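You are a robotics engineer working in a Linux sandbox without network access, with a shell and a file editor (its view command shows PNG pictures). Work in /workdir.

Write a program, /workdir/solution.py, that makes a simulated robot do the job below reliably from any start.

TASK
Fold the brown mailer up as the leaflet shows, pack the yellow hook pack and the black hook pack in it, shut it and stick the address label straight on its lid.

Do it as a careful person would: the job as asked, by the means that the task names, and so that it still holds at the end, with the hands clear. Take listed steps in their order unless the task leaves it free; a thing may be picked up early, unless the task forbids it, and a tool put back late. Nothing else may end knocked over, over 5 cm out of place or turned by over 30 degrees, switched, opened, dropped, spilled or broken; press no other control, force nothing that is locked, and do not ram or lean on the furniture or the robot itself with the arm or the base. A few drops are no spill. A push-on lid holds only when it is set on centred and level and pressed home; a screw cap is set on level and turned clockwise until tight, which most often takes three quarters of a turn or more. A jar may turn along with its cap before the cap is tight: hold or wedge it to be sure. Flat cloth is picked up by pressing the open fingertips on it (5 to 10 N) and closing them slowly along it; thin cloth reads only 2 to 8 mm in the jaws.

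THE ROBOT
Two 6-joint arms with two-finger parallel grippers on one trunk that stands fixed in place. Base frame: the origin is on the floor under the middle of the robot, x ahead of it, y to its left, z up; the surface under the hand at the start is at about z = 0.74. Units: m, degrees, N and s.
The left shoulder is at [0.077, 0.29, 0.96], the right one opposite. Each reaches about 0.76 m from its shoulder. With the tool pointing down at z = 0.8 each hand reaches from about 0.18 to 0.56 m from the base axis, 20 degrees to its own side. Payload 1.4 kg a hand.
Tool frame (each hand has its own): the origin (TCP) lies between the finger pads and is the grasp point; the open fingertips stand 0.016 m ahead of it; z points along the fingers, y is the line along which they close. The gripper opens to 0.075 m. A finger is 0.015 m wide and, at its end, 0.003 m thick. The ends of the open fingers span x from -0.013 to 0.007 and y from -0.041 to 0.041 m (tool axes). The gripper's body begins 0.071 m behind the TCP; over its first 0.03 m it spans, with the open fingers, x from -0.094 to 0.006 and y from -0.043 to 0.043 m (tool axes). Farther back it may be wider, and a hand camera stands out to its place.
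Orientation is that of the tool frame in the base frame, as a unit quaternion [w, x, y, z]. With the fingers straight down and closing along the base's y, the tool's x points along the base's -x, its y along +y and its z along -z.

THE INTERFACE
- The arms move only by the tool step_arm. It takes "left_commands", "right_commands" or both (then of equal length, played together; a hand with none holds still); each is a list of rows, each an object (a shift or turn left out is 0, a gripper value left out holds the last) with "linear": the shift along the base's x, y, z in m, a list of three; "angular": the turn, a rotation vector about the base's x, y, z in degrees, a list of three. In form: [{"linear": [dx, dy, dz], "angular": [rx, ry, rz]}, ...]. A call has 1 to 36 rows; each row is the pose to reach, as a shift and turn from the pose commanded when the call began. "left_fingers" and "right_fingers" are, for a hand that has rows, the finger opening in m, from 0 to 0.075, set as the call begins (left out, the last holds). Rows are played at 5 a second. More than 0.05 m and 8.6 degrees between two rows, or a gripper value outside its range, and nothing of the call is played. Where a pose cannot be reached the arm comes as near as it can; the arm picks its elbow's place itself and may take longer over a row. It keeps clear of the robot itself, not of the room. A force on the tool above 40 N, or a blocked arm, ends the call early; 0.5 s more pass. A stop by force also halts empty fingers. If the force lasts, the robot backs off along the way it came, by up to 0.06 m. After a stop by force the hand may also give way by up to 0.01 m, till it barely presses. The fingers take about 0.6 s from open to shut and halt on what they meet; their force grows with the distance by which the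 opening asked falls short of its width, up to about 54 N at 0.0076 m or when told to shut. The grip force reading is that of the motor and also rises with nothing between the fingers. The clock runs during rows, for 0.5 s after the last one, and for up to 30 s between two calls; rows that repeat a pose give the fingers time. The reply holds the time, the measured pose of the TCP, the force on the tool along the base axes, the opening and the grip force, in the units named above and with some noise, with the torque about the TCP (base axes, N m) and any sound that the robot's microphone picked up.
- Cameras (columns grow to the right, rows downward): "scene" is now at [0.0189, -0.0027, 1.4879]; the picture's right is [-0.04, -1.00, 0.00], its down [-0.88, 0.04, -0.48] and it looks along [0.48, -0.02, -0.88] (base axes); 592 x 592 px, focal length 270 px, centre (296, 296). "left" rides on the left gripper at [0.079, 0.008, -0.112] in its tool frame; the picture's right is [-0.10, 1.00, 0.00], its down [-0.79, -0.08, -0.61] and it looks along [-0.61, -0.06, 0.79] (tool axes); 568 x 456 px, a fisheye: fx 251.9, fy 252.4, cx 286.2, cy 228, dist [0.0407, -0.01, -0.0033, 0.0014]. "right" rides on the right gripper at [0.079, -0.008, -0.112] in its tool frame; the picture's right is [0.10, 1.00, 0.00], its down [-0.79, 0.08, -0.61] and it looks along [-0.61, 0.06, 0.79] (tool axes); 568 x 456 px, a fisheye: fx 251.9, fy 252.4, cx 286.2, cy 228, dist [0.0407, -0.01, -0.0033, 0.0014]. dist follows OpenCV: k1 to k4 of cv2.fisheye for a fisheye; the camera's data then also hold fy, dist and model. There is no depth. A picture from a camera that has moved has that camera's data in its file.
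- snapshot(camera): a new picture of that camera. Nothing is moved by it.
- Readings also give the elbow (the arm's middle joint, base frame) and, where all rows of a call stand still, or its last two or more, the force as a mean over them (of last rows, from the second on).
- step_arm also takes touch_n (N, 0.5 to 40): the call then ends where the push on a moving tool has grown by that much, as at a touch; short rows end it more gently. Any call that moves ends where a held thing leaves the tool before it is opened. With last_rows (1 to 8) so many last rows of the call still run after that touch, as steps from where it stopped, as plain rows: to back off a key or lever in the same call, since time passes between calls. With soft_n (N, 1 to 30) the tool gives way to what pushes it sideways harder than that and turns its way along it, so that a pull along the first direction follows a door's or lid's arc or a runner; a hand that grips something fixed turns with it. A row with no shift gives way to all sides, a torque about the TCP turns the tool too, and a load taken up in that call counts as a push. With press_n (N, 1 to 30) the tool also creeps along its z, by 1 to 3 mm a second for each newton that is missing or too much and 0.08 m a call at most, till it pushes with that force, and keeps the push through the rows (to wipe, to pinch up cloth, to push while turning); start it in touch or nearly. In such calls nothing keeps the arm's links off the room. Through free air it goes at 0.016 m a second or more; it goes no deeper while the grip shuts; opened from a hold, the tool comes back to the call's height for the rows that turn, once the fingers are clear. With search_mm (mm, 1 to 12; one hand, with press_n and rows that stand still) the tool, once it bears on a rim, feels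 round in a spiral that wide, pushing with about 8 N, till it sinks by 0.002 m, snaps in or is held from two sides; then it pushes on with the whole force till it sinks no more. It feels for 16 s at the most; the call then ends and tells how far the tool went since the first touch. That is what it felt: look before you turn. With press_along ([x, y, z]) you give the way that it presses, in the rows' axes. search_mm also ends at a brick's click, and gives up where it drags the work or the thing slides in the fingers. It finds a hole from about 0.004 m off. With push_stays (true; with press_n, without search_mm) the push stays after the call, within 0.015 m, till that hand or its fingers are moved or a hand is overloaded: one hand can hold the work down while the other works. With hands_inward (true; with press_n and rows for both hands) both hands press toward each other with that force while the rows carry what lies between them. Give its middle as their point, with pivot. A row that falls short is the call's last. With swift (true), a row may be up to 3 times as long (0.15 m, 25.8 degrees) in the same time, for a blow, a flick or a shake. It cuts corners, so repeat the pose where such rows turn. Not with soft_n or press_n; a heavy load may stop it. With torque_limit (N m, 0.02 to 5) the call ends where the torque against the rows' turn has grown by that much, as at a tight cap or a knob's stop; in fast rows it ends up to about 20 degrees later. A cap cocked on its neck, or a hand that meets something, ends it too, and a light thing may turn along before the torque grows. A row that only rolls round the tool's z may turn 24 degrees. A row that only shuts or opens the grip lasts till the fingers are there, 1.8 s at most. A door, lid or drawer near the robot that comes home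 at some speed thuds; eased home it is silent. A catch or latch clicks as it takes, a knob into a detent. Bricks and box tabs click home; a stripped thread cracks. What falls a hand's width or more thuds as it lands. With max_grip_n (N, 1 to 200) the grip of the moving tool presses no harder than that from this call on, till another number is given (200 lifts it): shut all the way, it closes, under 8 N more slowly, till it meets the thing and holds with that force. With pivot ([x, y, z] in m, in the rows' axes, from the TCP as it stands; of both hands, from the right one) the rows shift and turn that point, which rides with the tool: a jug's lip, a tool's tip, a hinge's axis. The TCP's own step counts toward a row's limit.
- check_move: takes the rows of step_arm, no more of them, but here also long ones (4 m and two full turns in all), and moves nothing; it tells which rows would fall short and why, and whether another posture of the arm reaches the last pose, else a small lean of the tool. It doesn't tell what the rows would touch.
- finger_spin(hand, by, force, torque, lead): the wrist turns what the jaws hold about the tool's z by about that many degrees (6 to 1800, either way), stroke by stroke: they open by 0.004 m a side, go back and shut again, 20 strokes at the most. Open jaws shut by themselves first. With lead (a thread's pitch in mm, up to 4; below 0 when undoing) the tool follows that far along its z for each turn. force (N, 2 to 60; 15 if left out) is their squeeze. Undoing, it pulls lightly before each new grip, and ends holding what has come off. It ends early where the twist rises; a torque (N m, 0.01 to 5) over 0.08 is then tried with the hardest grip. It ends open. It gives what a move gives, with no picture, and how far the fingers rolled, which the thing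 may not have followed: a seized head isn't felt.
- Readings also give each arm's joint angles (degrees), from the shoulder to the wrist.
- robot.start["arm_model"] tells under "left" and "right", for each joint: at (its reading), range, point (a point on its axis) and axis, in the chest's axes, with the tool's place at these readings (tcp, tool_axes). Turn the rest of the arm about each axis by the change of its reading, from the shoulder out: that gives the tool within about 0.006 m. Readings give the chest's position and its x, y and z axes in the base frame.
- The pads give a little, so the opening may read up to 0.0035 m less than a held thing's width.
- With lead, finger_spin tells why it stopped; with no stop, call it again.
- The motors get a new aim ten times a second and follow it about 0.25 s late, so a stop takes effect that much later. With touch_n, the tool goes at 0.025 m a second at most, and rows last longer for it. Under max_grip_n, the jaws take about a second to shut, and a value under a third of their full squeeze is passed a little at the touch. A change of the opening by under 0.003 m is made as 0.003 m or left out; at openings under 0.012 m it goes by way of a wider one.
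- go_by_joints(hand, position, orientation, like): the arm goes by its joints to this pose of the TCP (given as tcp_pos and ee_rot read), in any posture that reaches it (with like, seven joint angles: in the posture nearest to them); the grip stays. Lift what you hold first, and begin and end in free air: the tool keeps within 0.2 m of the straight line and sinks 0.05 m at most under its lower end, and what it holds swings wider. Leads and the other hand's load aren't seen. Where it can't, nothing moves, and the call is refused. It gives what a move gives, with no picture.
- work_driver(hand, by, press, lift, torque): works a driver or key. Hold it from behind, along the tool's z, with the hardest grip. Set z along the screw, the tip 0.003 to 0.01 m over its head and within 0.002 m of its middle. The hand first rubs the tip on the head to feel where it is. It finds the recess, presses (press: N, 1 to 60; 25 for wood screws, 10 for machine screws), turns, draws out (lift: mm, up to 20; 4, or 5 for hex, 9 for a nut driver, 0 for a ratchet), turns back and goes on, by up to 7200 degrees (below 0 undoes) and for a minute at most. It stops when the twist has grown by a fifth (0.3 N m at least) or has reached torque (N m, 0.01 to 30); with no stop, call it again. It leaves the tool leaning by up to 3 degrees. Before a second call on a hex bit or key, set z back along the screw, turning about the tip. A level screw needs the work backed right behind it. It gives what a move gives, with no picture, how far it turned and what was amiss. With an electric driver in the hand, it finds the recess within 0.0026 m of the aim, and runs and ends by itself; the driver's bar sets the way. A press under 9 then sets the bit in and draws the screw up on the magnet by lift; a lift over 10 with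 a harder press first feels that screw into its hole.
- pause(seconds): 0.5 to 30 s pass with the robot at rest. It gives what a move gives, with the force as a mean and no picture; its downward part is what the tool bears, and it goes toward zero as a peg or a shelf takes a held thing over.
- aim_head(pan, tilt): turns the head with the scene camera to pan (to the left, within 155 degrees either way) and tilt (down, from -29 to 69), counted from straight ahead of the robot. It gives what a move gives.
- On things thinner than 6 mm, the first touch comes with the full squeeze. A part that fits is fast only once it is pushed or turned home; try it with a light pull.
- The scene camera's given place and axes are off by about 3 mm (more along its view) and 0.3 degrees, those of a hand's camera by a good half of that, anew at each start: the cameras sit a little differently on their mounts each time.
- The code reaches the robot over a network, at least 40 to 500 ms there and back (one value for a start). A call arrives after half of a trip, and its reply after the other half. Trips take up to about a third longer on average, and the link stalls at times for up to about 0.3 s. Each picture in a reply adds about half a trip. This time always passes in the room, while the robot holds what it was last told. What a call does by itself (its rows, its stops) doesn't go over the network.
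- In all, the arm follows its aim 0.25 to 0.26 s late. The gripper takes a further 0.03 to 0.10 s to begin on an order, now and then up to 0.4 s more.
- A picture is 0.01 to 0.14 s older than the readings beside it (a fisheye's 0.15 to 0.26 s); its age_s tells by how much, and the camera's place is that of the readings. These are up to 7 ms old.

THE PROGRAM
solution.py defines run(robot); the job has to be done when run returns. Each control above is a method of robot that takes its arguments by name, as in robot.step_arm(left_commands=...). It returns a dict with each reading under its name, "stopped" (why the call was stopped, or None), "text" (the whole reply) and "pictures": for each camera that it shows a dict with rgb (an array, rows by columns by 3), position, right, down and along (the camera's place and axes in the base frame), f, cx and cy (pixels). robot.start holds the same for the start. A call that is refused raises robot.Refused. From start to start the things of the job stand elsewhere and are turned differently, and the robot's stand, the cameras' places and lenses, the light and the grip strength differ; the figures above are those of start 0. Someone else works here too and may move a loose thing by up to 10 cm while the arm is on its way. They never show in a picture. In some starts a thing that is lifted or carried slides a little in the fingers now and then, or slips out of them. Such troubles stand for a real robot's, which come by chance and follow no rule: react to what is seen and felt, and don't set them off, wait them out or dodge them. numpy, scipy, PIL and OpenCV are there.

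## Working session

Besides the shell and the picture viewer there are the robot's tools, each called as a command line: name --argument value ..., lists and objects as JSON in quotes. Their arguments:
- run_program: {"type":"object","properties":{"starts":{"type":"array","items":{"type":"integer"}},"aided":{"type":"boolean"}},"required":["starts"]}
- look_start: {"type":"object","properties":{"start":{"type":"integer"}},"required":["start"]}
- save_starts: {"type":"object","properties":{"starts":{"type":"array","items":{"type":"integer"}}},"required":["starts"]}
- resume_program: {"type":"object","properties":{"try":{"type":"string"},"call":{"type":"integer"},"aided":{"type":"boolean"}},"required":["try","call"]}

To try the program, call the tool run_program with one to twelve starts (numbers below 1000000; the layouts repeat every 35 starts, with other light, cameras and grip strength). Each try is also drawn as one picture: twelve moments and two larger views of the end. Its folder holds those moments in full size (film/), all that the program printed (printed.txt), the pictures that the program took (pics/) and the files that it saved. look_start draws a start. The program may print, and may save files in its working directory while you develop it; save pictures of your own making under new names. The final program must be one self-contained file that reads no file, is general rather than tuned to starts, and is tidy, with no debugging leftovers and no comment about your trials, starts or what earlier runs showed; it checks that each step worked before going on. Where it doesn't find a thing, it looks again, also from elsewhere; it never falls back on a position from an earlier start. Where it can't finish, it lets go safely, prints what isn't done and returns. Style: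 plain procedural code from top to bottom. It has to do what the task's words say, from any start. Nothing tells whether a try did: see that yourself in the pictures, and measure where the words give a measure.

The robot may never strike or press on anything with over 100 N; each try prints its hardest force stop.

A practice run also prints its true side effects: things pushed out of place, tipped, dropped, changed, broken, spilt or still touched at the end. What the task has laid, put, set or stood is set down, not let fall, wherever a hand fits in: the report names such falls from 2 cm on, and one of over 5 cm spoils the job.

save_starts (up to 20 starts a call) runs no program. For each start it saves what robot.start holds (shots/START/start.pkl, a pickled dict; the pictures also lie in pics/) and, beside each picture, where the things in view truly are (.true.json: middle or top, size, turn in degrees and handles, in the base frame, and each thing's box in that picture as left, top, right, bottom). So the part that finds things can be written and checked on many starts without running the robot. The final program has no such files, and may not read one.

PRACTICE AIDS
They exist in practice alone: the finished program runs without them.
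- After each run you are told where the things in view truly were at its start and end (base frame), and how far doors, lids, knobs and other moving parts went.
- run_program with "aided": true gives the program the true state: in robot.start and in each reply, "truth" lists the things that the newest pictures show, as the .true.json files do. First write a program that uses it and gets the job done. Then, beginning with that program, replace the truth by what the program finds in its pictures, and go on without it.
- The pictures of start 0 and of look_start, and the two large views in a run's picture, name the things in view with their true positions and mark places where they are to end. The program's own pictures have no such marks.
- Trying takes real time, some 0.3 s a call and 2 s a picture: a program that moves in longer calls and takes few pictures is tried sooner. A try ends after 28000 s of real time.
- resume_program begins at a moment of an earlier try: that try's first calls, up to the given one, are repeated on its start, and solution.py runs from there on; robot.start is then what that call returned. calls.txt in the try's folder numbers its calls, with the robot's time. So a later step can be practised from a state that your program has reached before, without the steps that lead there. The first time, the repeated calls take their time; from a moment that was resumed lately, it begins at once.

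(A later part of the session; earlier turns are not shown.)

```bash
cd /workdir && cat src/e_setup.py src/f_model.py src/g_things.py
```

```text
# ---------------------------------------------------------------- getting ready

def ease(hand, T):
    """How far a pose keeps from the joints' limits, and the arm from the base plate, from the things on the table and
    from the table's left end, where a wall may stand; in degrees, or steps of 2 mm. Below 0 it is not to be had."""
    margin = motor_joints(hand, T)[1]
    centres, radii = arm_balls(hand, joints_for(hand, T)[0])
    plate = np.maximum(centres[10:, 0] - PLATE[0], centres[10:, 2] - PLATE[1]) - 0.8 * radii[10:]
    x, y, _ = apply(inv(S["table"]), centres[5:]).T
    wall = np.maximum(S["table size"][1] - 0.1 - y, np.minimum(x + S["table size"][0] - 0.06, S["table size"][1] - y)) - radii[5:]
    offsets = centres[10:-2, None] - S["obstacles"]
    offsets[..., 2] = offsets[..., 2].clip(0)
    things = np.linalg.norm(offsets, axis=2).min(1, initial=1) - radii[10:-2]
    return min(margin, 500 * min(plate.min(), wall.min(), things.min()) + 3)


def on_table_by(points):
    """How far the points all keep inside the table's edges."""
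    return np.min(S["table size"] - np.abs(apply(inv(S["table"]), points)[..., :2]))


SIGHT_POSTURES = ((0, 0.04, 0.13, 0, 0, 0), (-0.08, 0.1, 0.08, -30, -25, 0), (-0.04, -0.05, 0.07, 70, 0, -25), (0.08, 0, 0.07, 90, -10, 20),
                  (0.1, 0.06, 0.08, 0, -30, 20), (0.06, 0.1, 0.07, -80, -10, -20), (-0.06, 0.06, 0.06, -60, 10, 20), (0, 0.06, 0.1, 20, 10, -15))


def calibrate_arm(hand, count):
    """Sights the flat blank with a hand's camera from one posture after the other, till it has so many sights."""
    s, blank, sights = SIDE[hand], S["box"], S["sights"][hand]
    reach = blank[:3, 3] - (0.06, 0.3 * s, TABLE)
    centre = blank[:3, 3] - unit(reach) * max(0, np.linalg.norm(reach) - 0.46)
    toward = np.degrees(np.arctan2(reach[1], reach[0]))
    for dx, dy, height, yaw, pitch, lean in np.roll(SIGHT_POSTURES, -len(sights), 0):
        R = rz(toward) @ ry(pitch) @ rx(s * lean) @ rz(s * yaw) @ DOWN
        T = pose(R, centre + vec(dx, s * dy, height))
        if len(sights) < count and ease(hand, T) > 3:
            move({hand: swing(hand, S["aim"][hand], T)}, speed=0.2, rest=1)
            if not sights:
                balance_hand_camera(hand)
            sight_blank(hand, blank)
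    require(len(sights) > count / 2, f"the {hand} hand's camera did not find the blank")


DRAG_SPOTS = np.c_[vec((0, 125), (88, 110), (170, 0), (88, -110), (0, -125), (-88, -110), (-90, 0), (-88, 110)) / 1000, [CARD] * 8]


def drag(goal):
    """Presses a fingertip of each hand on the blank, far apart, and slides it toward the goal pose, turning it by
    50 degrees at most. Where both hands do not reach it, the nearer one draws it closer."""
    start, twist = S["box"], yaw_of(inv(S["box"]) @ goal)
    goal = goal @ pose(rz(np.clip(twist, -50, 50) - twist))
    heading = rz(np.degrees(np.arctan2(start[1, 3], start[0, 3])))
    ends = lambda poses: [raised(T, height) for T in (poses[0], poses[-1]) for height in (0, 0.07)]

    def way(hand, spot):
        tips = [apply(between(start, goal, f), spot) for f in np.linspace(0, 1, 7)]
        ways = [[pose(R, tip - R @ TIP) for tip in tips] for R in (
            heading @ ry(-pitch) @ rx(-SIDE[hand] * lean) @ DOWN for lean, pitch in ((20, 10), (20, -10), (30, 25), (45, 35), (15, 40)))]
        return easiest(hand, ends, ways)

    def merit(ways):
        tips = np.array([[apply(T, TIP) for T in poses] for poses in ways.values()])
        apart = ((tips[0] - tips[-1]) @ heading)[:, 1].min()
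        return min(8, 500 * on_table_by(tips) - 4, 200 * apart - 20, *(ease(h, T) for h in ways for T in ends(ways[h]))) + 10 * apart

    ways = max(({"left": way("left", a), "right": way("right", b)} for a, b in zip(DRAG_SPOTS, np.roll(DRAG_SPOTS, 4, 0))), key=merit)
    if merit(ways) < 0:
        nearer = "left" if start[1, 3] > 0 else "right"
        ways = {nearer: way(nearer, (0, 0, CARD))}
    for hand in ways:
        if len(S["sights"][hand]) < 3:
            calibrate_arm(hand, 3)
            park(hand)
    paths, down = {}, vec(0, 0, -7)
    for hand, poses in ways.items():
        hop(hand, raised(poses[0], 0.025), 0.07, 0)
        pulls = [down + 4 * (B - A)[:3, 3] / (distance(A, B) + 0.0003) for A, B in zip(poses, poses[1:])]
        paths[hand] = [poses[0], (poses[0], down), *zip(poses[1:], pulls), (poses[-1], down), poses[-1], raised(poses[-1], 0.07)]
    move(paths, speed=0.08)
    park(*ways)


def locate_blank():
    """Finds the flat blank, with the hands parked; gives the picture."""
    picture = without_arms(look("scene"), S["reply"])
    blank = find_blank(picture)
    require(blank is not None, "the flat mailer was not found")
    S["box"] = blank
    return picture


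def find_obstacles(picture):
    """Notes points on top of all that stands or lies on the table, but for the blank."""
    xs, ys = [np.arange(0.03 - size, size - 0.03, 0.005) for size in S["table size"]]
    rgb = plan_view(picture, S["table"], xs, ys)
    free = (is_table(rgb) > 0.9) & (rgb.sum(-1) > 0.5 * S["table colour"].sum())
    taken = cv2.morphologyEx((~free * is_seen(rgb)).astype(np.uint8), cv2.MORPH_OPEN, np.ones((3, 3)))
    i, j = np.nonzero(taken[::2, ::2])
    points = apply(S["table"], np.c_[xs[2 * i], ys[2 * j], 0 * i + FEEDER_TOP + 0.005])
    for pack in (find_pack(colour, picture) for colour in PLACES):
        if pack is not None:
            points[np.linalg.norm((points - pack[:3, 3])[:, :2], axis=1) < 0.07, 2] = TABLE + PACK[:, 2].max()
    S["obstacles"] = points[depths(OUTLINE, apply(inv(S["box"]), points)) < -0.012]


def depths(polygon, points):
    """How far the points lie inside a polygon."""
    polygon = polygon.astype(np.float32)
    return np.array([cv2.pointPolygonTest(polygon, (x, y), True) for x, y, _ in points.tolist()])


def survey():
    """Finds the blank, the table and what stands on it."""
    S.update({"angles": dict.fromkeys(PANELS, 0.0), "table": on_table(0.5, 0.15, 0), "table size": vec(0.4, 0.65)})
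    park(*HANDS)
    balance_scene_camera()
    picture = locate_blank()
    calibrate_head(picture, S["box"])
    S["table colour"] = table_colour(picture)
    find_table(picture)
    park(*HANDS)
    picture = locate_blank()
    find_table(picture)
    find_obstacles(picture)


# The room that the blank and the fingers need, and the hands' most awkward poses (hand, fingertips in mm, lean, pitch
# and roll) while the front wall is lifted by its right ear, and from then on.
ROOM = vec((-135, 165), (-65, 240), (65, 240), (230, 145), (292, 80), (292, -80), (230, -145), (65, -240), (-65, -240), (-135, -165)) / 1000
FEET = vec((-0.055, 0.09, 0), (-0.055, -0.09, 0), (-0.04, -0.135, 0))
LIFTING_POSES = [("right", (-90, -97, 26), 42, 0, 0), ("right", (-70, -102, 38), 42, -40, 0), ("left", (-15, 20, -20), 30, -8, 0),
                 ("left", (48, 40, 28), 40, 0, 0)]
TAKING_POSES = [("right", (-70, -30, 31), 30, 24, 90)]
FOLDING_POSES = [("right", (-70, -42, 31), 35, 24, 90), ("left", (-30, 235, 7), 35, 18, 0), ("right", (-30, -235, 7), 35, 27, 0),
                 ("right", (82, -154, 32), 38, 22, 0), ("left", (2, 85, 42), 0, 52, 0), ("right", (106, -142, 145), 60, 0, 90),
                 ("right", (48, -10, 160), 25, -10, 90), ("left", (162, 82, 68), 65, 30, -15)]


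def choose_place(poses, feet):
    """The mailer's pose at which the hands reach these poses most easily, while the room around it is free and its feet
    are on the table; also how bad that pose still is."""
    poses = [(hand, inv(S["box"]) @ slanted(hand, vec(*tip) / 1000, *slant)) for hand, tip, *slant in poses]

    def badness(x):
        box = on_table(x[0] / 100, x[1] / 100, 2 * x[2])
        shortfalls = np.array([ease(hand, box @ T) for hand, T in poses])
        intrusion = depths(ROOM, apply(inv(box), S["obstacles"])).clip(0)
        return (np.sum(np.exp(np.minimum(-shortfalls / 5, 1)) + (-shortfalls).clip(5) - 5) + (intrusion.max(initial=0) / 0.012) ** 2
                + np.sum((intrusion / 0.04) ** 2) + (min(0, on_table_by(apply(box, feet))) / 0.003) ** 2 + (x[2] / 25) ** 2)

    fits = [minimize(badness, x, method="Nelder-Mead", options=dict(initial_simplex=x + 2 * np.eye(4, 3), xatol=0.2, fatol=0.02))
            for x in (vec(37, 1, 2), vec(37, 12, 6))]
    best = min(fits, key=lambda fit: fit.fun)
    return on_table(best.x[0] / 100, best.x[1] / 100, 2 * best.x[2]), best.fun


def lifting_place(hand):
    """The place at which a hand best lifts the front wall by the ear on its side."""
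    poses = LIFTING_POSES if hand == "right" else [(other(h), (u, -v, z), *slant) for h, (u, v, z), *slant in LIFTING_POSES]
    return choose_place(poses + TAKING_POSES, np.vstack([FEET, (-0.095, SIDE[hand] * 0.15, 0)]))


def make_ready():
    """Slides the blank to where the arms can work on it, and calibrates them on it there."""
    places = {hand: lifting_place(hand) for hand in HANDS}
    S["ear hand"] = min(HANDS, key=lambda hand: places[hand][1] + 0.05 * SIDE[hand])
    goal = places[S["ear hand"]][0]
    for drags_left in range(6, -1, -1):
        if distance(S["box"], goal) < 0.012 and angle_between(S["box"], goal) < 5:
            break
        require(drags_left, "the blank could not be slid to its place")
        drag(goal)
        locate_blank()
    for hand in HANDS:
        calibrate_arm(hand, 8)
        park(hand)
    before = S["box"]
    locate_blank()
    if distance(before, S["box"]) > 0.004 or angle_between(before, S["box"]) > 1.5:
        S.update(sights={h: [] for h in HANDS}, error={h: np.zeros(20) for h in HANDS})
        raise Failed("the blank has been moved")


# ---------------------------------------------------------------- the mailer's panels

def make_panels():
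    """For each panel: its parent, its crease (x out along the flat panel, z up) and its corners in the flat blank."""
    panels = {}

    def add(name, parent, origin, heading, outline):
        crease = pose(rz(heading), (origin[0] / 1000, origin[1] / 1000, CARD / 2))
        panels[name] = parent, crease, np.array([(x / 1000, y / 1000, z) for x, y in outline for z in (0, CARD)])

    def both(half):
        return half + [(x, -y) for x, y in half[::-1]]

    add("floor", None, (0, 0), 0, both([(-56.5, 88), (56.5, 88)]))
    add("front", "floor", (-56.5, 0), 180, both([(-117.5, 85), (-56.5, 85)]))
    add("back", "floor", (56.5, 0), 0, both([(56.5, 85), (117.5, 85)]))
    add("lid", "back", (117.5, 0), 0, both([(117.5, 77), (227.5, 77)]))
    add("flap", "lid", (227.5, 0), 0, both([(227.5, 73), (267, 73), (278, 69), (282, 58)]))
    ear = [(60, 85), (60, 138), (101, 138), (116, 116), (116, 85)]
    for hand, s in SIDE.items():
        for name, parent, y, outline in (
                ("front ear", "front", 85, [(-x, y) for x, y in ear]), ("back ear", "back", 85, ear),
                ("wing", "lid", 77, [(119, 77), (119, 83), (130, 102), (145, 114), (168, 128), (201, 128), (219.5, 77)]),
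                ("outer", "floor", 88.2, [(-57.5, 88.2), (-57.5, 149.3), (57.5, 149.3), (57.5, 88.2)]),
                ("top", hand + " outer", 149.3, [(-52.5, 149.3), (-52.5, 156.1), (52.5, 156.1), (52.5, 149.3)]),
                ("inner", hand + " top", 156.1, [(-52.5, 156.1), (-49.5, 216), (49.5, 216), (52.5, 156.1)])):
            add(f"{hand} {name}", parent, (0, s * y), s * 90, [(x, s * y) for x, y in outline])
    return panels


PANELS = make_panels()
UNCREASE = {name: inv(crease) for name, (_, crease, _) in PANELS.items()}


def placings(changes=None):
    """For each panel the transform from the flat blank to the folded mailer, with these changes to the known angles."""
    angles, out = {**S["angles"], **(changes or {})}, {None: np.eye(4)}
    for name, (parent, crease, _) in PANELS.items():
        out[name] = out[parent] @ crease @ pose(ry(-angles[name])) @ UNCREASE[name] if angles[name] else out[parent]
    return out


def crease_frame(name, angle=0.0):
    """The frame of a panel at this angle, in the mailer's frame: x from its crease outward, z the way it folds."""
    return placings()[PANELS[name][0]] @ PANELS[name][1] @ pose(ry(-angle))


def on_arc(name, angle, radius, along=0.0, behind=0.0):
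    """The point, in the mailer's frame, that lies behind a panel's middle plane when its crease is at this angle."""
    return apply(crease_frame(name, angle), (radius, along, -behind))


def track(*names, cameras=("scene",)):
    """Measures anew where the mailer stands, and the angles of the named creases."""
    pictures = [look(camera) for camera in cameras]

    def solids_of(x):
        box, placed = nudged(S["box"], x), placings({n: S["angles"][n] + a for n, a in zip(names, x[3:])})
        return [apply(box @ placed[n], corners) for n, (_, _, corners) in PANELS.items()]

    for _ in range(3):
        points = np.vstack(solids_of(np.zeros(3)))
        centre = (points.min(0) + points.max(0)) / 2
        radius = np.linalg.norm(points - centre, axis=1).max() + 0.05
        x, agreement = fit_solids(pictures, card_vote, centre, radius, solids_of, vec(10, 10, 4, *[12] * len(names)))
        S["box"] = nudged(S["box"], x)
        S["angles"].update({n: S["angles"][n] + a for n, a in zip(names, x[3:])})
        if np.hypot(x[0], x[1]) < 25 and agreement > 0.7:
            break
    return agreement


def find_mailer():
    """Finds the mailer again after a step has failed, also where it has been moved."""
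    if "box" in S:
        park(*HANDS)
        track("front", "back", "lid")


# ---------------------------------------------------------------- the table, the packs and the label
# A pack's frame: origin on the table under its middle, x along it.
# The label's frame: origin in its middle, x along it toward the end that lies on the feeder.

def rectangle(length, width):
    return vec((1, 1), (1, -1), (-1, -1), (-1, 1)) * (length / 2, width / 2)


PACK = np.array([(x, y, z) for x, y in rectangle(0.072, 0.048) for z in (0, 0.018)])
LABEL = np.c_[rectangle(0.085, 0.06), np.zeros(4)]
FEEDER_TOP = 0.075


def find_table(picture):
    """Finds the table top's middle and turn, with x leading away from the robot, and half its depth and width."""
    cell, top = 0.005, S["table colour"]
    xs, ys = np.arange(-0.3, 1.5, cell), np.arange(-0.9, 1.3, cell)
    rgb = plan_view(picture, on_table(0, 0, 0), xs, ys)
    mask = (np.abs(rgb / (rgb.sum(-1, keepdims=True) + 1) - top / top.sum()).max(-1) < 0.025) & (rgb.sum(-1) > 0.62 * top.sum())
    _, parts, stats, _ = cv2.connectedComponentsWithStats(cv2.morphologyEx(mask.astype(np.uint8), cv2.MORPH_OPEN, np.ones((7, 7))))
    cells = np.argwhere((parts > 0) & (stats[parts, 4] * cell ** 2 > 0.01))
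    require(len(cells), "the table is not in sight")
    (i, j), size, yaw = cv2.minAreaRect(cells)
    x, y, yaw = xs[0] + i * cell, ys[0] + j * cell, yaw + 90 * (size[0] > size[1])
    S["table"] = on_table(x, y, yaw + 180 * (rz(yaw)[:2, 0] @ (x, y) < 0))
    S["table size"] = np.sort(size) * cell / 2


def is_dark(rgb):
    table = rgb[is_table(rgb) > 0.9]
    level = np.median(table.sum(-1)) if len(table) > 100 else 280
    return (1 - is_table(rgb)) * ramp(rgb.sum(-1) / level, 0.8, 0.6), level


def white_vote(rgb):
    """1 on white paper, also between the bars of its print, and -1 elsewhere."""
    white = (1 - is_table(rgb)) * ramp(np.abs(warmth(rgb)), 0.09, 0.05) * ramp(rgb.sum(-1) / is_dark(rgb)[1], 1.05, 1.55)
    return 2 * cv2.morphologyEx(white.astype(np.float32), cv2.MORPH_CLOSE, np.ones((5, 5))) - 1


def yellow_vote(rgb):
    return 2 * cv2.morphologyEx(is_yellow(rgb).astype(np.float32), cv2.MORPH_CLOSE, np.ones((7, 7))) - 1


def black_vote(rgb):
    black = (1 - is_table(rgb)) * ramp(warmth(rgb), 0.07, 0.04)
    return 2 * cv2.morphologyEx(black.astype(np.float32), cv2.MORPH_OPEN, np.ones((4, 4))) - 1


def printed_vote(rgb):
    """As black_vote, but only near white print, of which the robot's dark parts have none."""
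    dark, level = is_dark(rgb)
    near = lambda mask: cv2.dilate(mask.astype(np.float32), np.ones((19, 19)))
    vote = black_vote(rgb)
    return np.minimum(vote, 1.3 * near(np.maximum(vote, 0) * ramp(rgb.sum(-1) / level, 0.9, 1.2)) * near(dark) - 0.3)


def fit_pack(picture, rough):
    """A pack's pose near a rough one, and how well it agrees with the picture."""
    vote_of = lambda rgb: 1 - 2 * is_table(rgb)
    solids_of = lambda x: [apply(nudged(rough, x), PACK + np.sign(PACK) * (1, 1, 0) * x[3] / 1000)]
    x, agreement = fit_solids([picture], vote_of, rough[:3, 3], 0.09, solids_of, vec(6, 6, 10, 1))
    return nudged(rough, x), agreement


def find_pack(colour, picture):
    """The pose of a pack that lies free on the table, or None."""
    rough, seen = search_outline(picture, yellow_vote if colour == "yellow" else printed_vote,
                                 rectangle(0.076, 0.052), 0.01, range(0, 180, 10), 0.003)
    pack, agreement = fit_pack(picture, rough)
    return pack if seen > 0.55 and agreement > 0.6 else None


def fit_label(picture, rough, free_height=0.01):
    """The label's pose near a rough one, and how well it agrees with the picture."""
    placed = lambda x: raised(nudged(rough, x), x[3] / 1000)
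    x, agreement = fit_solids([picture], white_vote, rough[:3, 3], 0.09, lambda x: [apply(placed(x), LABEL)], vec(5, 5, 4, free_height))
    return placed(x), agreement


def find_label(picture):
    """The pose of the label on its feeder, or None."""
    rough, seen = search_outline(picture, white_vote, LABEL[:, :2], FEEDER_TOP, range(0, 180, 6), 0.003)
    label, agreement = fit_label(picture, raised(rough, FEEDER_TOP))
    dark = is_dark(plan_view(picture, label, np.linspace(-0.12, 0.12, 81), np.linspace(-0.1, 0.1, 67)))[0]
    if dark[:20, 18:49].mean() > dark[-20:, 18:49].mean():
        label = label @ pose(rz(180))
    return label if seen > 0.55 and agreement > 0.6 else None
```

```bash
cd /workdir && cat src/h_fold.py src/i_walls.py
```

```text
# ---------------------------------------------------------------- working on the mailer

def slanted(hand, tip, lean, pitch=0, roll=0, finger=0.0):
    """The pose of a hand that leans out to its own side and points forward by pitch, with its fingertips at tip in the
    mailer's frame. Its camera faces the front at roll 0 and its own side at roll 90. With open jaws, finger leads from
    their middle to the fingertip meant: above 0 the outer one at roll 0, the rear one at roll 90."""
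    s = SIDE[hand]
    R = ry(-pitch) @ rx(-s * lean) @ rz(-s * roll)
    return S["box"] @ hand_pose(tip, R @ (0, 0, -1), R @ (-1, 0, 0), TIP + vec(0, s * finger, 0))


def easiest(hand, poses_for, choices):
    """The first of the choices whose poses the arm reaches with ease; else the one that comes nearest to that."""
    return max(choices, key=lambda choice: min(8, *(ease(hand, T) for T in poses_for(choice))))


def along_box(v):
    return S["box"][:3, :3] @ np.asarray(v, float)


def outward(name, angle):
    return along_box(crease_frame(name, angle)[:3, 0])


def tangent(name, angle):
    return along_box(crease_frame(name, angle)[:3, 2])


def hold(hand, u, v, lean, pitch=0, roll=0):
    """Presses the mailer onto the table with the shut fingers, as hard as the soft wrist allows."""
    T, force = slanted(hand, (u, v, CARD), lean, pitch, roll), 23
    q = motor_joints(hand, T)[0]
    force *= min(1, 22 / angle_between(arm_frames(hand, q)[4], arm_frames(hand, q + wind_up(hand, q, vec(0, 0, -force)))[4]))
    hop(hand, raised(T, 0.025), width=0)
    move({hand: [T, (T, (0, 0, -force))]}, speed=0.08)
    S["hold"] = hand, T, force


def let_go(height):
    hand, T, _ = S.pop("hold")
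    move({hand: [T, raised(T, height)]}, speed=0.12)


def release(width=0.03, back=0.06):
    """Opens the holding hand and draws it back along its fingers."""
    hand, T, _ = S.pop("hold")
    move({hand: T})
    grip({hand: width}, 2)
    move({hand: backed(T, back)})


def work(hand, steps, **options):
    """Moves a hand through poses and forces, while the holding hand pushes the other way."""
    steps = [step if isinstance(step, tuple) else (step, np.zeros(3)) for step in steps]
    paths = {hand: steps}
    if "hold" in S:
        holder, T, force = S["hold"]
        paths[holder] = [(T, vec(-0.5 * push[0], -0.5 * push[1], -force)) for _, push in steps]
    move(paths, **options)


def insist(hand, limit, rest):
    """Pushes harder, up to a limit, till the fingertips are where they are aimed."""
    for _ in range(2):
        q = motor_joints(hand, S["aim"][hand])[0]
        tip = lambda force: apply(arm_frames(hand, q + wind_up(hand, q, force))[4], TIP)
        give = np.stack([tip(0.1 * axis) - tip(np.zeros(3)) for axis in np.eye(3)], 1) / 0.1
        push = S["push"][hand] + np.linalg.solve(give, apply(S["aim"][hand], TIP) - apply(tool(hand), TIP))
        work(hand, [(S["aim"][hand], push * min(1, limit / np.linalg.norm(push)))], rest=rest)


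def spring(name, angle):
    """The moment (N m) with which a crease resists at this angle."""
    length = np.ptp(apply(UNCREASE[name], PANELS[name][2])[:, 1])
    return 0.014 * length * np.clip(angle - S["angles"][name], 0, 8 + 0.39 * max(angle, 0))


def bend(hand, name, radius, way, rest=0):
    """Pushes a panel round its crease with the shut fingertips.
    way: rows of the angle, the place along the crease, and the hand's lean, pitch and roll."""
    way = np.array(way, float)
    legs = [np.linspace(a, b, 1 + max(1, int(abs(b[0] - a[0]) / 12)))[1:] for a, b in zip(way, way[1:])]
    work(hand, [(slanted(hand, on_arc(name, angle, radius, along, 0.0045), *attitude), spring(name, angle) / radius * tangent(name, angle))
                for angle, along, *attitude in np.vstack([way[:1]] + legs)], speed=0.07, rest=rest)


def step_aside(*hands):
    """Takes the hands out to their sides, from where they do not hide the mailer."""
    ways = {}
    for hand in hands:
        up = at_least(S["aim"][hand], 0.09)
        ways[hand] = [up] + swing(hand, up, slanted(hand, (0, SIDE[hand] * 0.21, 0.13), 15, 15, 45))
    move(ways, speed=0.22)
    for hand in hands:
        renew_command(hand)


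# ---------------------------------------------------------------- the front and the back wall

def flick(hand, name):
    """Pushes a fingertip against a flat ear's edge and drags the edge up, so that it stays a little up.
    Gives how much higher than thought the fingertip felt the table."""
    edge = lambda a, r=0.053: slanted(hand, on_arc(name, a, r, SIDE[hand] * 0.08, 0.0015), 8, finger=0.03)
    beside = edge(0, 0.06)
    hop(hand, raised(beside, 0.03), width=0.06)
    move({hand: [raised(beside, 0.008), beside, (beside, (0, 0, -3))]}, speed=0.06, rest=1)
    level = tool(hand)[2, 3] - beside[2, 3]
    start, down, inward = raised(beside, level), vec(0, 0, -1.5), -5 * outward(name, 0)
    work(hand, [raised(start, 0.002), start, (start, down), (raised(edge(0), level), down + inward)], speed=0.02, rest=2)
    work(hand, [(raised(edge(0), level), inward)], rest=2)
    work(hand, [(raised(edge(a), level), 1.2 * tangent(name, a) - 5 * outward(name, a)) for a in (8, 16, 24, 32)], speed=0.03, rest=8)
    work(hand, [raised(edge(32), level), raised(edge(32, 0.065), level)], speed=0.08)
    return level


def lift_front_wall(hand):
    """Gets under a front ear, pinches it and lifts the front wall off the table by it."""
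    s, name = SIDE[hand], hand + " front ear"
    hold(other(hand), -0.015, s * -0.02, 40, -8)
    level = flick(hand, name)
    under = lambda a, r, u, lean, width: raised(slanted(hand, on_arc(name, a, r, s * u, 0.0015), lean, finger=width / 2), level)
    work(hand, [raised(under(0, 0.066, 0.082, 25, 0.03), 0.015)], fingers={hand: 0.03})
    work(hand, [raised(under(0, r, 0.082, 30, 0.03), 0.0015) for r in (0.064, 0.045)], speed=0.04)
    work(hand, [under(20, 0.04, 0.085, 38, 0.03), under(35, 0.032, 0.088, 42, 0.03), under(48, 0.026, 0.09, 42, 0.018)], speed=0.05)
    pinched = under(48, 0.026, 0.09, 42, 0.003)
    work(hand, [pinched], fingers={hand: 0}, rest=3)
    require(opening(hand) > 0.001, "the front ear was not caught")
    turned = lambda a: S["box"] @ crease_frame("front", a) @ inv(S["box"] @ crease_frame("front")) @ pinched
    work(hand, [(turned(a), vec(0, 0, 2.5)) for a in (5, 15, 30, 40)], speed=0.05, rest=8)
    work(hand, [turned(20)])
    work(hand, [turned(20)], fingers={hand: 0.02}, rest=2)
    work(hand, [backed(turned(20), 0.06)])
    let_go(0.06)
    S["angles"].update({"front": 19, name: 25})
    step_aside(*HANDS)
    track("front")
    require(S["angles"]["front"] > 10, "the front wall did not stay off the table")


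def raise_front_wall(hand):
    """Pushes the lifted front wall up by its edge, with the front finger, and on past upright."""
    along, start, width = -SIDE[hand] * 0.03, S["angles"]["front"], 0.05
    hold(other(hand), 0.048, SIDE[hand] * -0.04, 40)
    finger_at = lambda point, lean=25, pitch=8: slanted(hand, point, lean, pitch, 90, -width / 2)
    at_edge = lambda a, out=0.0: backed(finger_at(on_arc("front", a, 0.061, along, 0.0015) - (out, 0, 0)), -0.011)
    on_face = lambda a, radius, behind: finger_at(on_arc("front", a, radius, along, behind), 30)
    hop(hand, raised(at_edge(start, 0.012), 0.04), width=width)
    work(hand, [at_edge(start, 0.012), at_edge(start, 0.002)]
         + [(at_edge(a), along_box(4 * ry(-min(30, 90 - a))[:, 0])) for a in np.linspace(start + 2, 70, 4)], speed=0.06)
    work(hand, [(on_face(a, 0.049, 0.0015), spring("front", a) / 0.049 * tangent("front", a)) for a in (85, 98, 112)], speed=0.07, rest=10)
    work(hand, [on_face(80, 0.05, 0.002), on_face(50, 0.055, 0.003), raised(on_face(50, 0.055, 0.003), 0.05)])
    let_go(0.09)
    S["angles"]["front"] = 59
    step_aside(*HANDS)
    track("front")
    require(S["angles"]["front"] > 42, "the front wall did not stay up")


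def pinch(hand, T, width, over, back=0.055):
    """Comes along the fingers to pose T and shuts the jaws on the card there."""
    hop(hand, backed(T, back), over, width)
    move({hand: T}, speed=0.1)
    grip({hand: 0})
    require(opening(hand) > 0.001, f"the {hand} hand did not catch the card")


def on_wing(back, lid, fold, swivel):
    """The pose, in the mailer's frame, of the left jaws on the lid's wing: at these slopes of the back wall and the lid,
    this fold of the wing, and pointing so far toward the lid's free end."""
    return placings({"back": back, "lid": lid - back, "left wing": fold})["left wing"] @ hand_pose((0.17, 0.09, 0.0015), rz(swivel) @ (0, -1, 0))


def lift_lid(place):
    """Lifts the blank by its front wall and trails it to a place, takes the wing of the lid that is then off the table,
    sets the blank down and pulls the lid up."""
    hand, holder = "left", "right"
    angle = max(S["angles"]["front"], 66)
    grasp = inv(S["box"]) @ slanted(holder, on_arc("front", angle, 0.032, 0.03), 30, 90 - angle, 90)
    aloft = place @ pose(rx(15), (0, -0.02, 0.1))
    catch = aloft @ pose(ry(19), (-0.003, 0, -0.018)) @ on_wing(4, 10, 6, 15)
    pinch(holder, S["box"] @ grasp, 0.06, 0.1)
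    hop(hand, backed(catch, 0.07), 0.1, 0.06)
    move({holder: [raised(S["box"] @ grasp, 0.03), aloft @ grasp]}, speed=0.08, rest=2)
    move({hand: catch}, speed=0.1)
    grip({hand: 0}, 6, max_grip_n=25)
    caught = opening(hand) > 0.001
    S["box"] = place
    move({holder: [raised(place @ grasp, 0.04), place @ grasp],
          hand: [raised(place @ on_wing(12, 12, 20, 15), 0.025), place @ on_wing(24, 24, 26, 15)]}, speed=0.08)
    require(caught, "the lid's wing was not caught")
    S["hold"] = holder, place @ grasp, 0
    release(0.05, 0.045)
    hold(holder, -0.02, 0, 15, 20, 90)
    S["angles"].update({"back": 22, "lid": 2, "left wing": 26})
    track()
    bent = lambda a: np.sign(a) * min(abs(a), 8 + 0.37 * abs(a))
    work(hand, [(S["box"] @ on_wing(back, lid, *slant), (0.057 * bent(back) - 0.049 * bent(lid - back)) * tangent("back", back))
                for back, lid, *slant in ((24, 24, 26, 15), (42, 39, 26, 10), (60, 54, 20, 3), (80, 70, 15, -3), (97, 85, 12, -6),
                                          (110, 96, 10, -8))], speed=0.07, rest=3)
    work(hand, [S["box"] @ on_wing(80, 75, 12, -6), S["box"] @ on_wing(60, 58, 12, -4)], speed=0.07)
    work(hand, [S["aim"][hand]], fingers={hand: 0.03}, rest=2, max_grip_n=200)
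    work(hand, [backed(S["aim"][hand], 0.06)])
    let_go(0.09)
    S["angles"].update({"back": 52, "lid": 1, "left wing": 12})
    step_aside(holder)
    track("back")
    require(S["angles"]["back"] > 32, "the lid did not stay up")


FORK_WAY = vec((35, -2, -15, 22), (58, -10, -10, 16), (72, -15, -5, 18), (90, -15, 0, 25), (105, -17, 7, 27), (120, -20, 15, 30),
               (135, -28, 18, 25), (148, -33, 20, 20))


def fork(angle, width=0.05):
    """The pose in which the left jaws straddle the lid's root from the side, the rear finger at the back wall's angle."""
    tilt, slope, lag = (np.interp(angle, FORK_WAY[:, 0], column) for column in FORK_WAY.T[1:])
    R = rz(tilt) @ rx(-slope) @ ry(lag)
    R = facing(R @ (0, -1, 0), R @ (-1, 0, 0))
    fingertip = vec(0.007, -np.sign(R[2, 1]) * width / 2, 0.016)
    return S["box"] @ crease_frame("back", angle) @ pose(R, vec(0.078, 0.066, -0.0015) - R @ fingertip)


def raise_back_wall():
    """Bends the back wall far over, by the lid, so that it comes to rest about upright."""
    hand, start = "left", min(S["angles"]["back"] - 10, 65)
    hold("right", -0.03, -0.125, 40)
    step = lambda a, width: (fork(a, width), 0.051 * np.clip(a - start - 10, 0, 8 + 0.37 * a) * tangent("back", a))
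    go(hand, backed(fork(start), 0.07), 0.05)
    work(hand, [fork(start)], speed=0.1)
    work(hand, [step(a, 0.05) for a in (72, 90, 105, 120)], speed=0.07)
    work(hand, [step(a, 0.035) for a in (135, 148)], speed=0.07, fingers={hand: 0.035}, rest=2)
    insist(hand, 8, rest=8)
    work(hand, [fork(a, 0.035) for a in (135, 120, 95, 76)], speed=0.07)
    work(hand, [backed(S["aim"][hand], 0.08)])
    let_go(0.09)
    S["angles"]["back"] = 83
    step_aside(*HANDS)
    track("front", "back")
    require(S["angles"]["back"] > 70, "the back wall did not stay up")


# ---------------------------------------------------------------- the ears and the side walls

def hold_front_wall(hand):
    """Pinches the front wall, stands it upright and holds the mailer down by it."""
    at_angle = lambda a: slanted(hand, on_arc("front", a, 0.032, -0.042 * SIDE[hand]), 35, 90 - a, 90)
    angle = np.clip(S["angles"]["front"], 66, 88)
    pinch(hand, at_angle(angle), 0.06 if angle < 75 else 0.04, 0.1, back=0.05)
    move({hand: [(at_angle((angle + 88) / 2), (0, 0, -3)), (at_angle(88), (0, 0, -5)), (at_angle(88), (0, 0, -8))]}, speed=0.08)
    S["hold"], S["angles"]["front"] = (hand, at_angle(88), 8), 88


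def fold_back_ear(hand):
    s, name = SIDE[hand], hand + " back ear"
    high, low, radius = -s * 0.088, -s * 0.073, 0.042
    hop(hand, slanted(hand, on_arc(name, -10, 0.072, high, 0.012), 38, 22), width=0)
    work(hand, [slanted(hand, on_arc(name, -10, radius, high, 0.012), 38, 22)])
    bend(hand, name, radius, [(0, high, 38, 26, 0), (30, high, 42, 36, -15), (60, (high + low) / 2, 38, 42, -20), (90, low, 35, 44, -20),
                              (115, low, 33, 42, 20), (135, low, 30, 28, 75), (158, low, 35, 24, 90)], rest=4)
    work(hand, [S["aim"][hand], slanted(hand, on_arc(name, 120, 0.055, low - s * 0.02, 0.005), 35, 30, 90),
                slanted(hand, (-0.01, s * 0.09, 0.085), 40, 20, 90)])
    S["angles"][name] = 85


def fold_front_ear(hand):
    s, name = SIDE[hand], hand + " front ear"
    along, radius, start = s * 0.1, 0.04, min(S["angles"][name], 60) - 18
    hop(hand, slanted(hand, on_arc(name, start, radius, along, 0.0045), 50, 15, 90), width=0)
    bend(hand, name, radius, [(angle, along, lean, pitch, 90) for angle, lean, pitch in (
        (start, 50, 15), (75, 50, 15), (100, 50, 0), (125, 45, -10), (152, 40, -10))], rest=4)
    work(hand, [slanted(hand, on_arc(name, 110, 0.045, along, 0.005), 45, 0, 90), slanted(hand, (-0.01, s * 0.1, 0.09), 45, 10, 90)])
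    S["angles"][name] = 85


def right_back_wall():
    """Brings the back wall upright again; its crease is slack toward the back."""
    go("left", backed(fork(58), 0.075), 0.05)
    work("left", [fork(58)])
    work("left", [fork(72), fork(95)], rest=3)
    work("left", [fork(72), backed(fork(72), 0.08)])


def roll_side(hand):
    """Lifts a side flap, rolls it over the ears and pinches it together, so that its tabs come to their slots."""
    s = SIDE[hand]
    holder, held, force = S["hold"]

    def step(outer, top, inner, radius, u, push, lean, pitch, width=0.0):
        panel = placings({hand + " outer": outer, hand + " top": top, hand + " inner": inner})[hand + " inner"]
        point = apply(panel, (u, s * (0.1561 + radius), -0.0025))
        return slanted(hand, point, lean, pitch, finger=-width / 2), push * along_box(panel[:3, 2])

    pitch = easiest(hand, lambda pitch: [slanted(hand, (-0.03, s * 0.235, 0.007), 35, pitch)], (30, 35, 25, 20, 15))
    under = lambda v: slanted(hand, (-0.03, s * v, 0.007), 35, pitch)
    hop(hand, raised(under(0.235), 0.02), width=0)
    edge = S["box"] @ pose(p=(0, -s * 0.088, 0))
    move({holder: [(held, (0, 0, -2)), edge @ pose(rx(s * 11)) @ inv(edge) @ held]}, speed=0.08, rest=1)
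    move({hand: [raised(under(0.215), 0.008), under(0.19)]}, speed=0.1)
    move({holder: [held, (held, (0, 0, -force))]}, speed=0.08)
    work(hand, [step(15, 2, 2, 0.038, -0.028, 0.2, 42, pitch), step(35, 8, 6, 0.038, -0.025, 0.4, 55, min(pitch, 30)),
                step(50, 11, 9, 0.04, -0.02, 0.5, 62, 25)], speed=0.08)
    work(hand, [step(*angles, 0.04, -0.015, push, lean, 25, 0.06) for angles, push, lean in (
        ((60, 14, 11), 0.6, 62), ((75, 18, 14), 0.6, 62), ((90, 22, 18), 0.8, 60), ((90, 35, 30), 1, 45), ((90, 48, 42), 1.2, 34))],
        speed=0.07, fingers={hand: 0.06})
    work(hand, [step(90, 65, 60, 0.035, 0, 1.5, 21, 35, 0.046)], speed=0.05, fingers={hand: 0.046})
    work(hand, [step(90, 76, 76, 0.038, 0.015, 0.5, 6, 46, 0.028)], speed=0.05, fingers={hand: 0.028})
    astride = lambda v=0.085: slanted(hand, (0.026, s * v, 0.024), 0, 52)
    work(hand, [astride(0.078)], speed=0.05)
    work(hand, [astride()], speed=0.05, fingers={hand: 0}, rest=8, max_grip_n=30)
    thickness = opening(hand)
    work(hand, [astride()], fingers={hand: 0.035}, rest=2, max_grip_n=200)
    work(hand, [backed(astride(), 0.03), raised(backed(astride(), 0.03), 0.06)])
    S["angles"].update({hand + " outer": 90, hand + " top": 85, hand + " inner": 95, "back": 88})
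    require(0.007 < thickness < 0.016, f"the {hand} side wall did not roll over")


def press_side(hand):
    """Presses on top of a rolled side wall till its tabs click home."""
    on_top = lambda lean: slanted(hand, (0, SIDE[hand] * 0.082, 0.0655), lean, 0, 90)
    T = on_top(easiest(hand, lambda lean: [raised(on_top(lean), 0.045)], (8, 15, 22, 30)))
    hop(hand, raised(T, 0.02), 0.11, 0.05)
    move({hand: T}, speed=0.06)
    for force in (12, 17):
        move({hand: [(T, (0, 0, -force))]}, rest=2)
        if S["clicks"]:
            break
    move({hand: [T, raised(T, 0.05)]})
    require(S["clicks"], f"the tabs of the {hand} side wall did not click home")


def fold_side(hand):
    holder, S["clicks"] = other(hand), 0
    hold_front_wall(holder)
    track("back")
    fold_back_ear(hand)
    fold_front_ear(hand)
    if hand == "left":
        right_back_wall()
    roll_side(hand)
    release()
    step_aside(*HANDS)
    track()
    press_side(hand)
    step_aside(hand)
    track()
```

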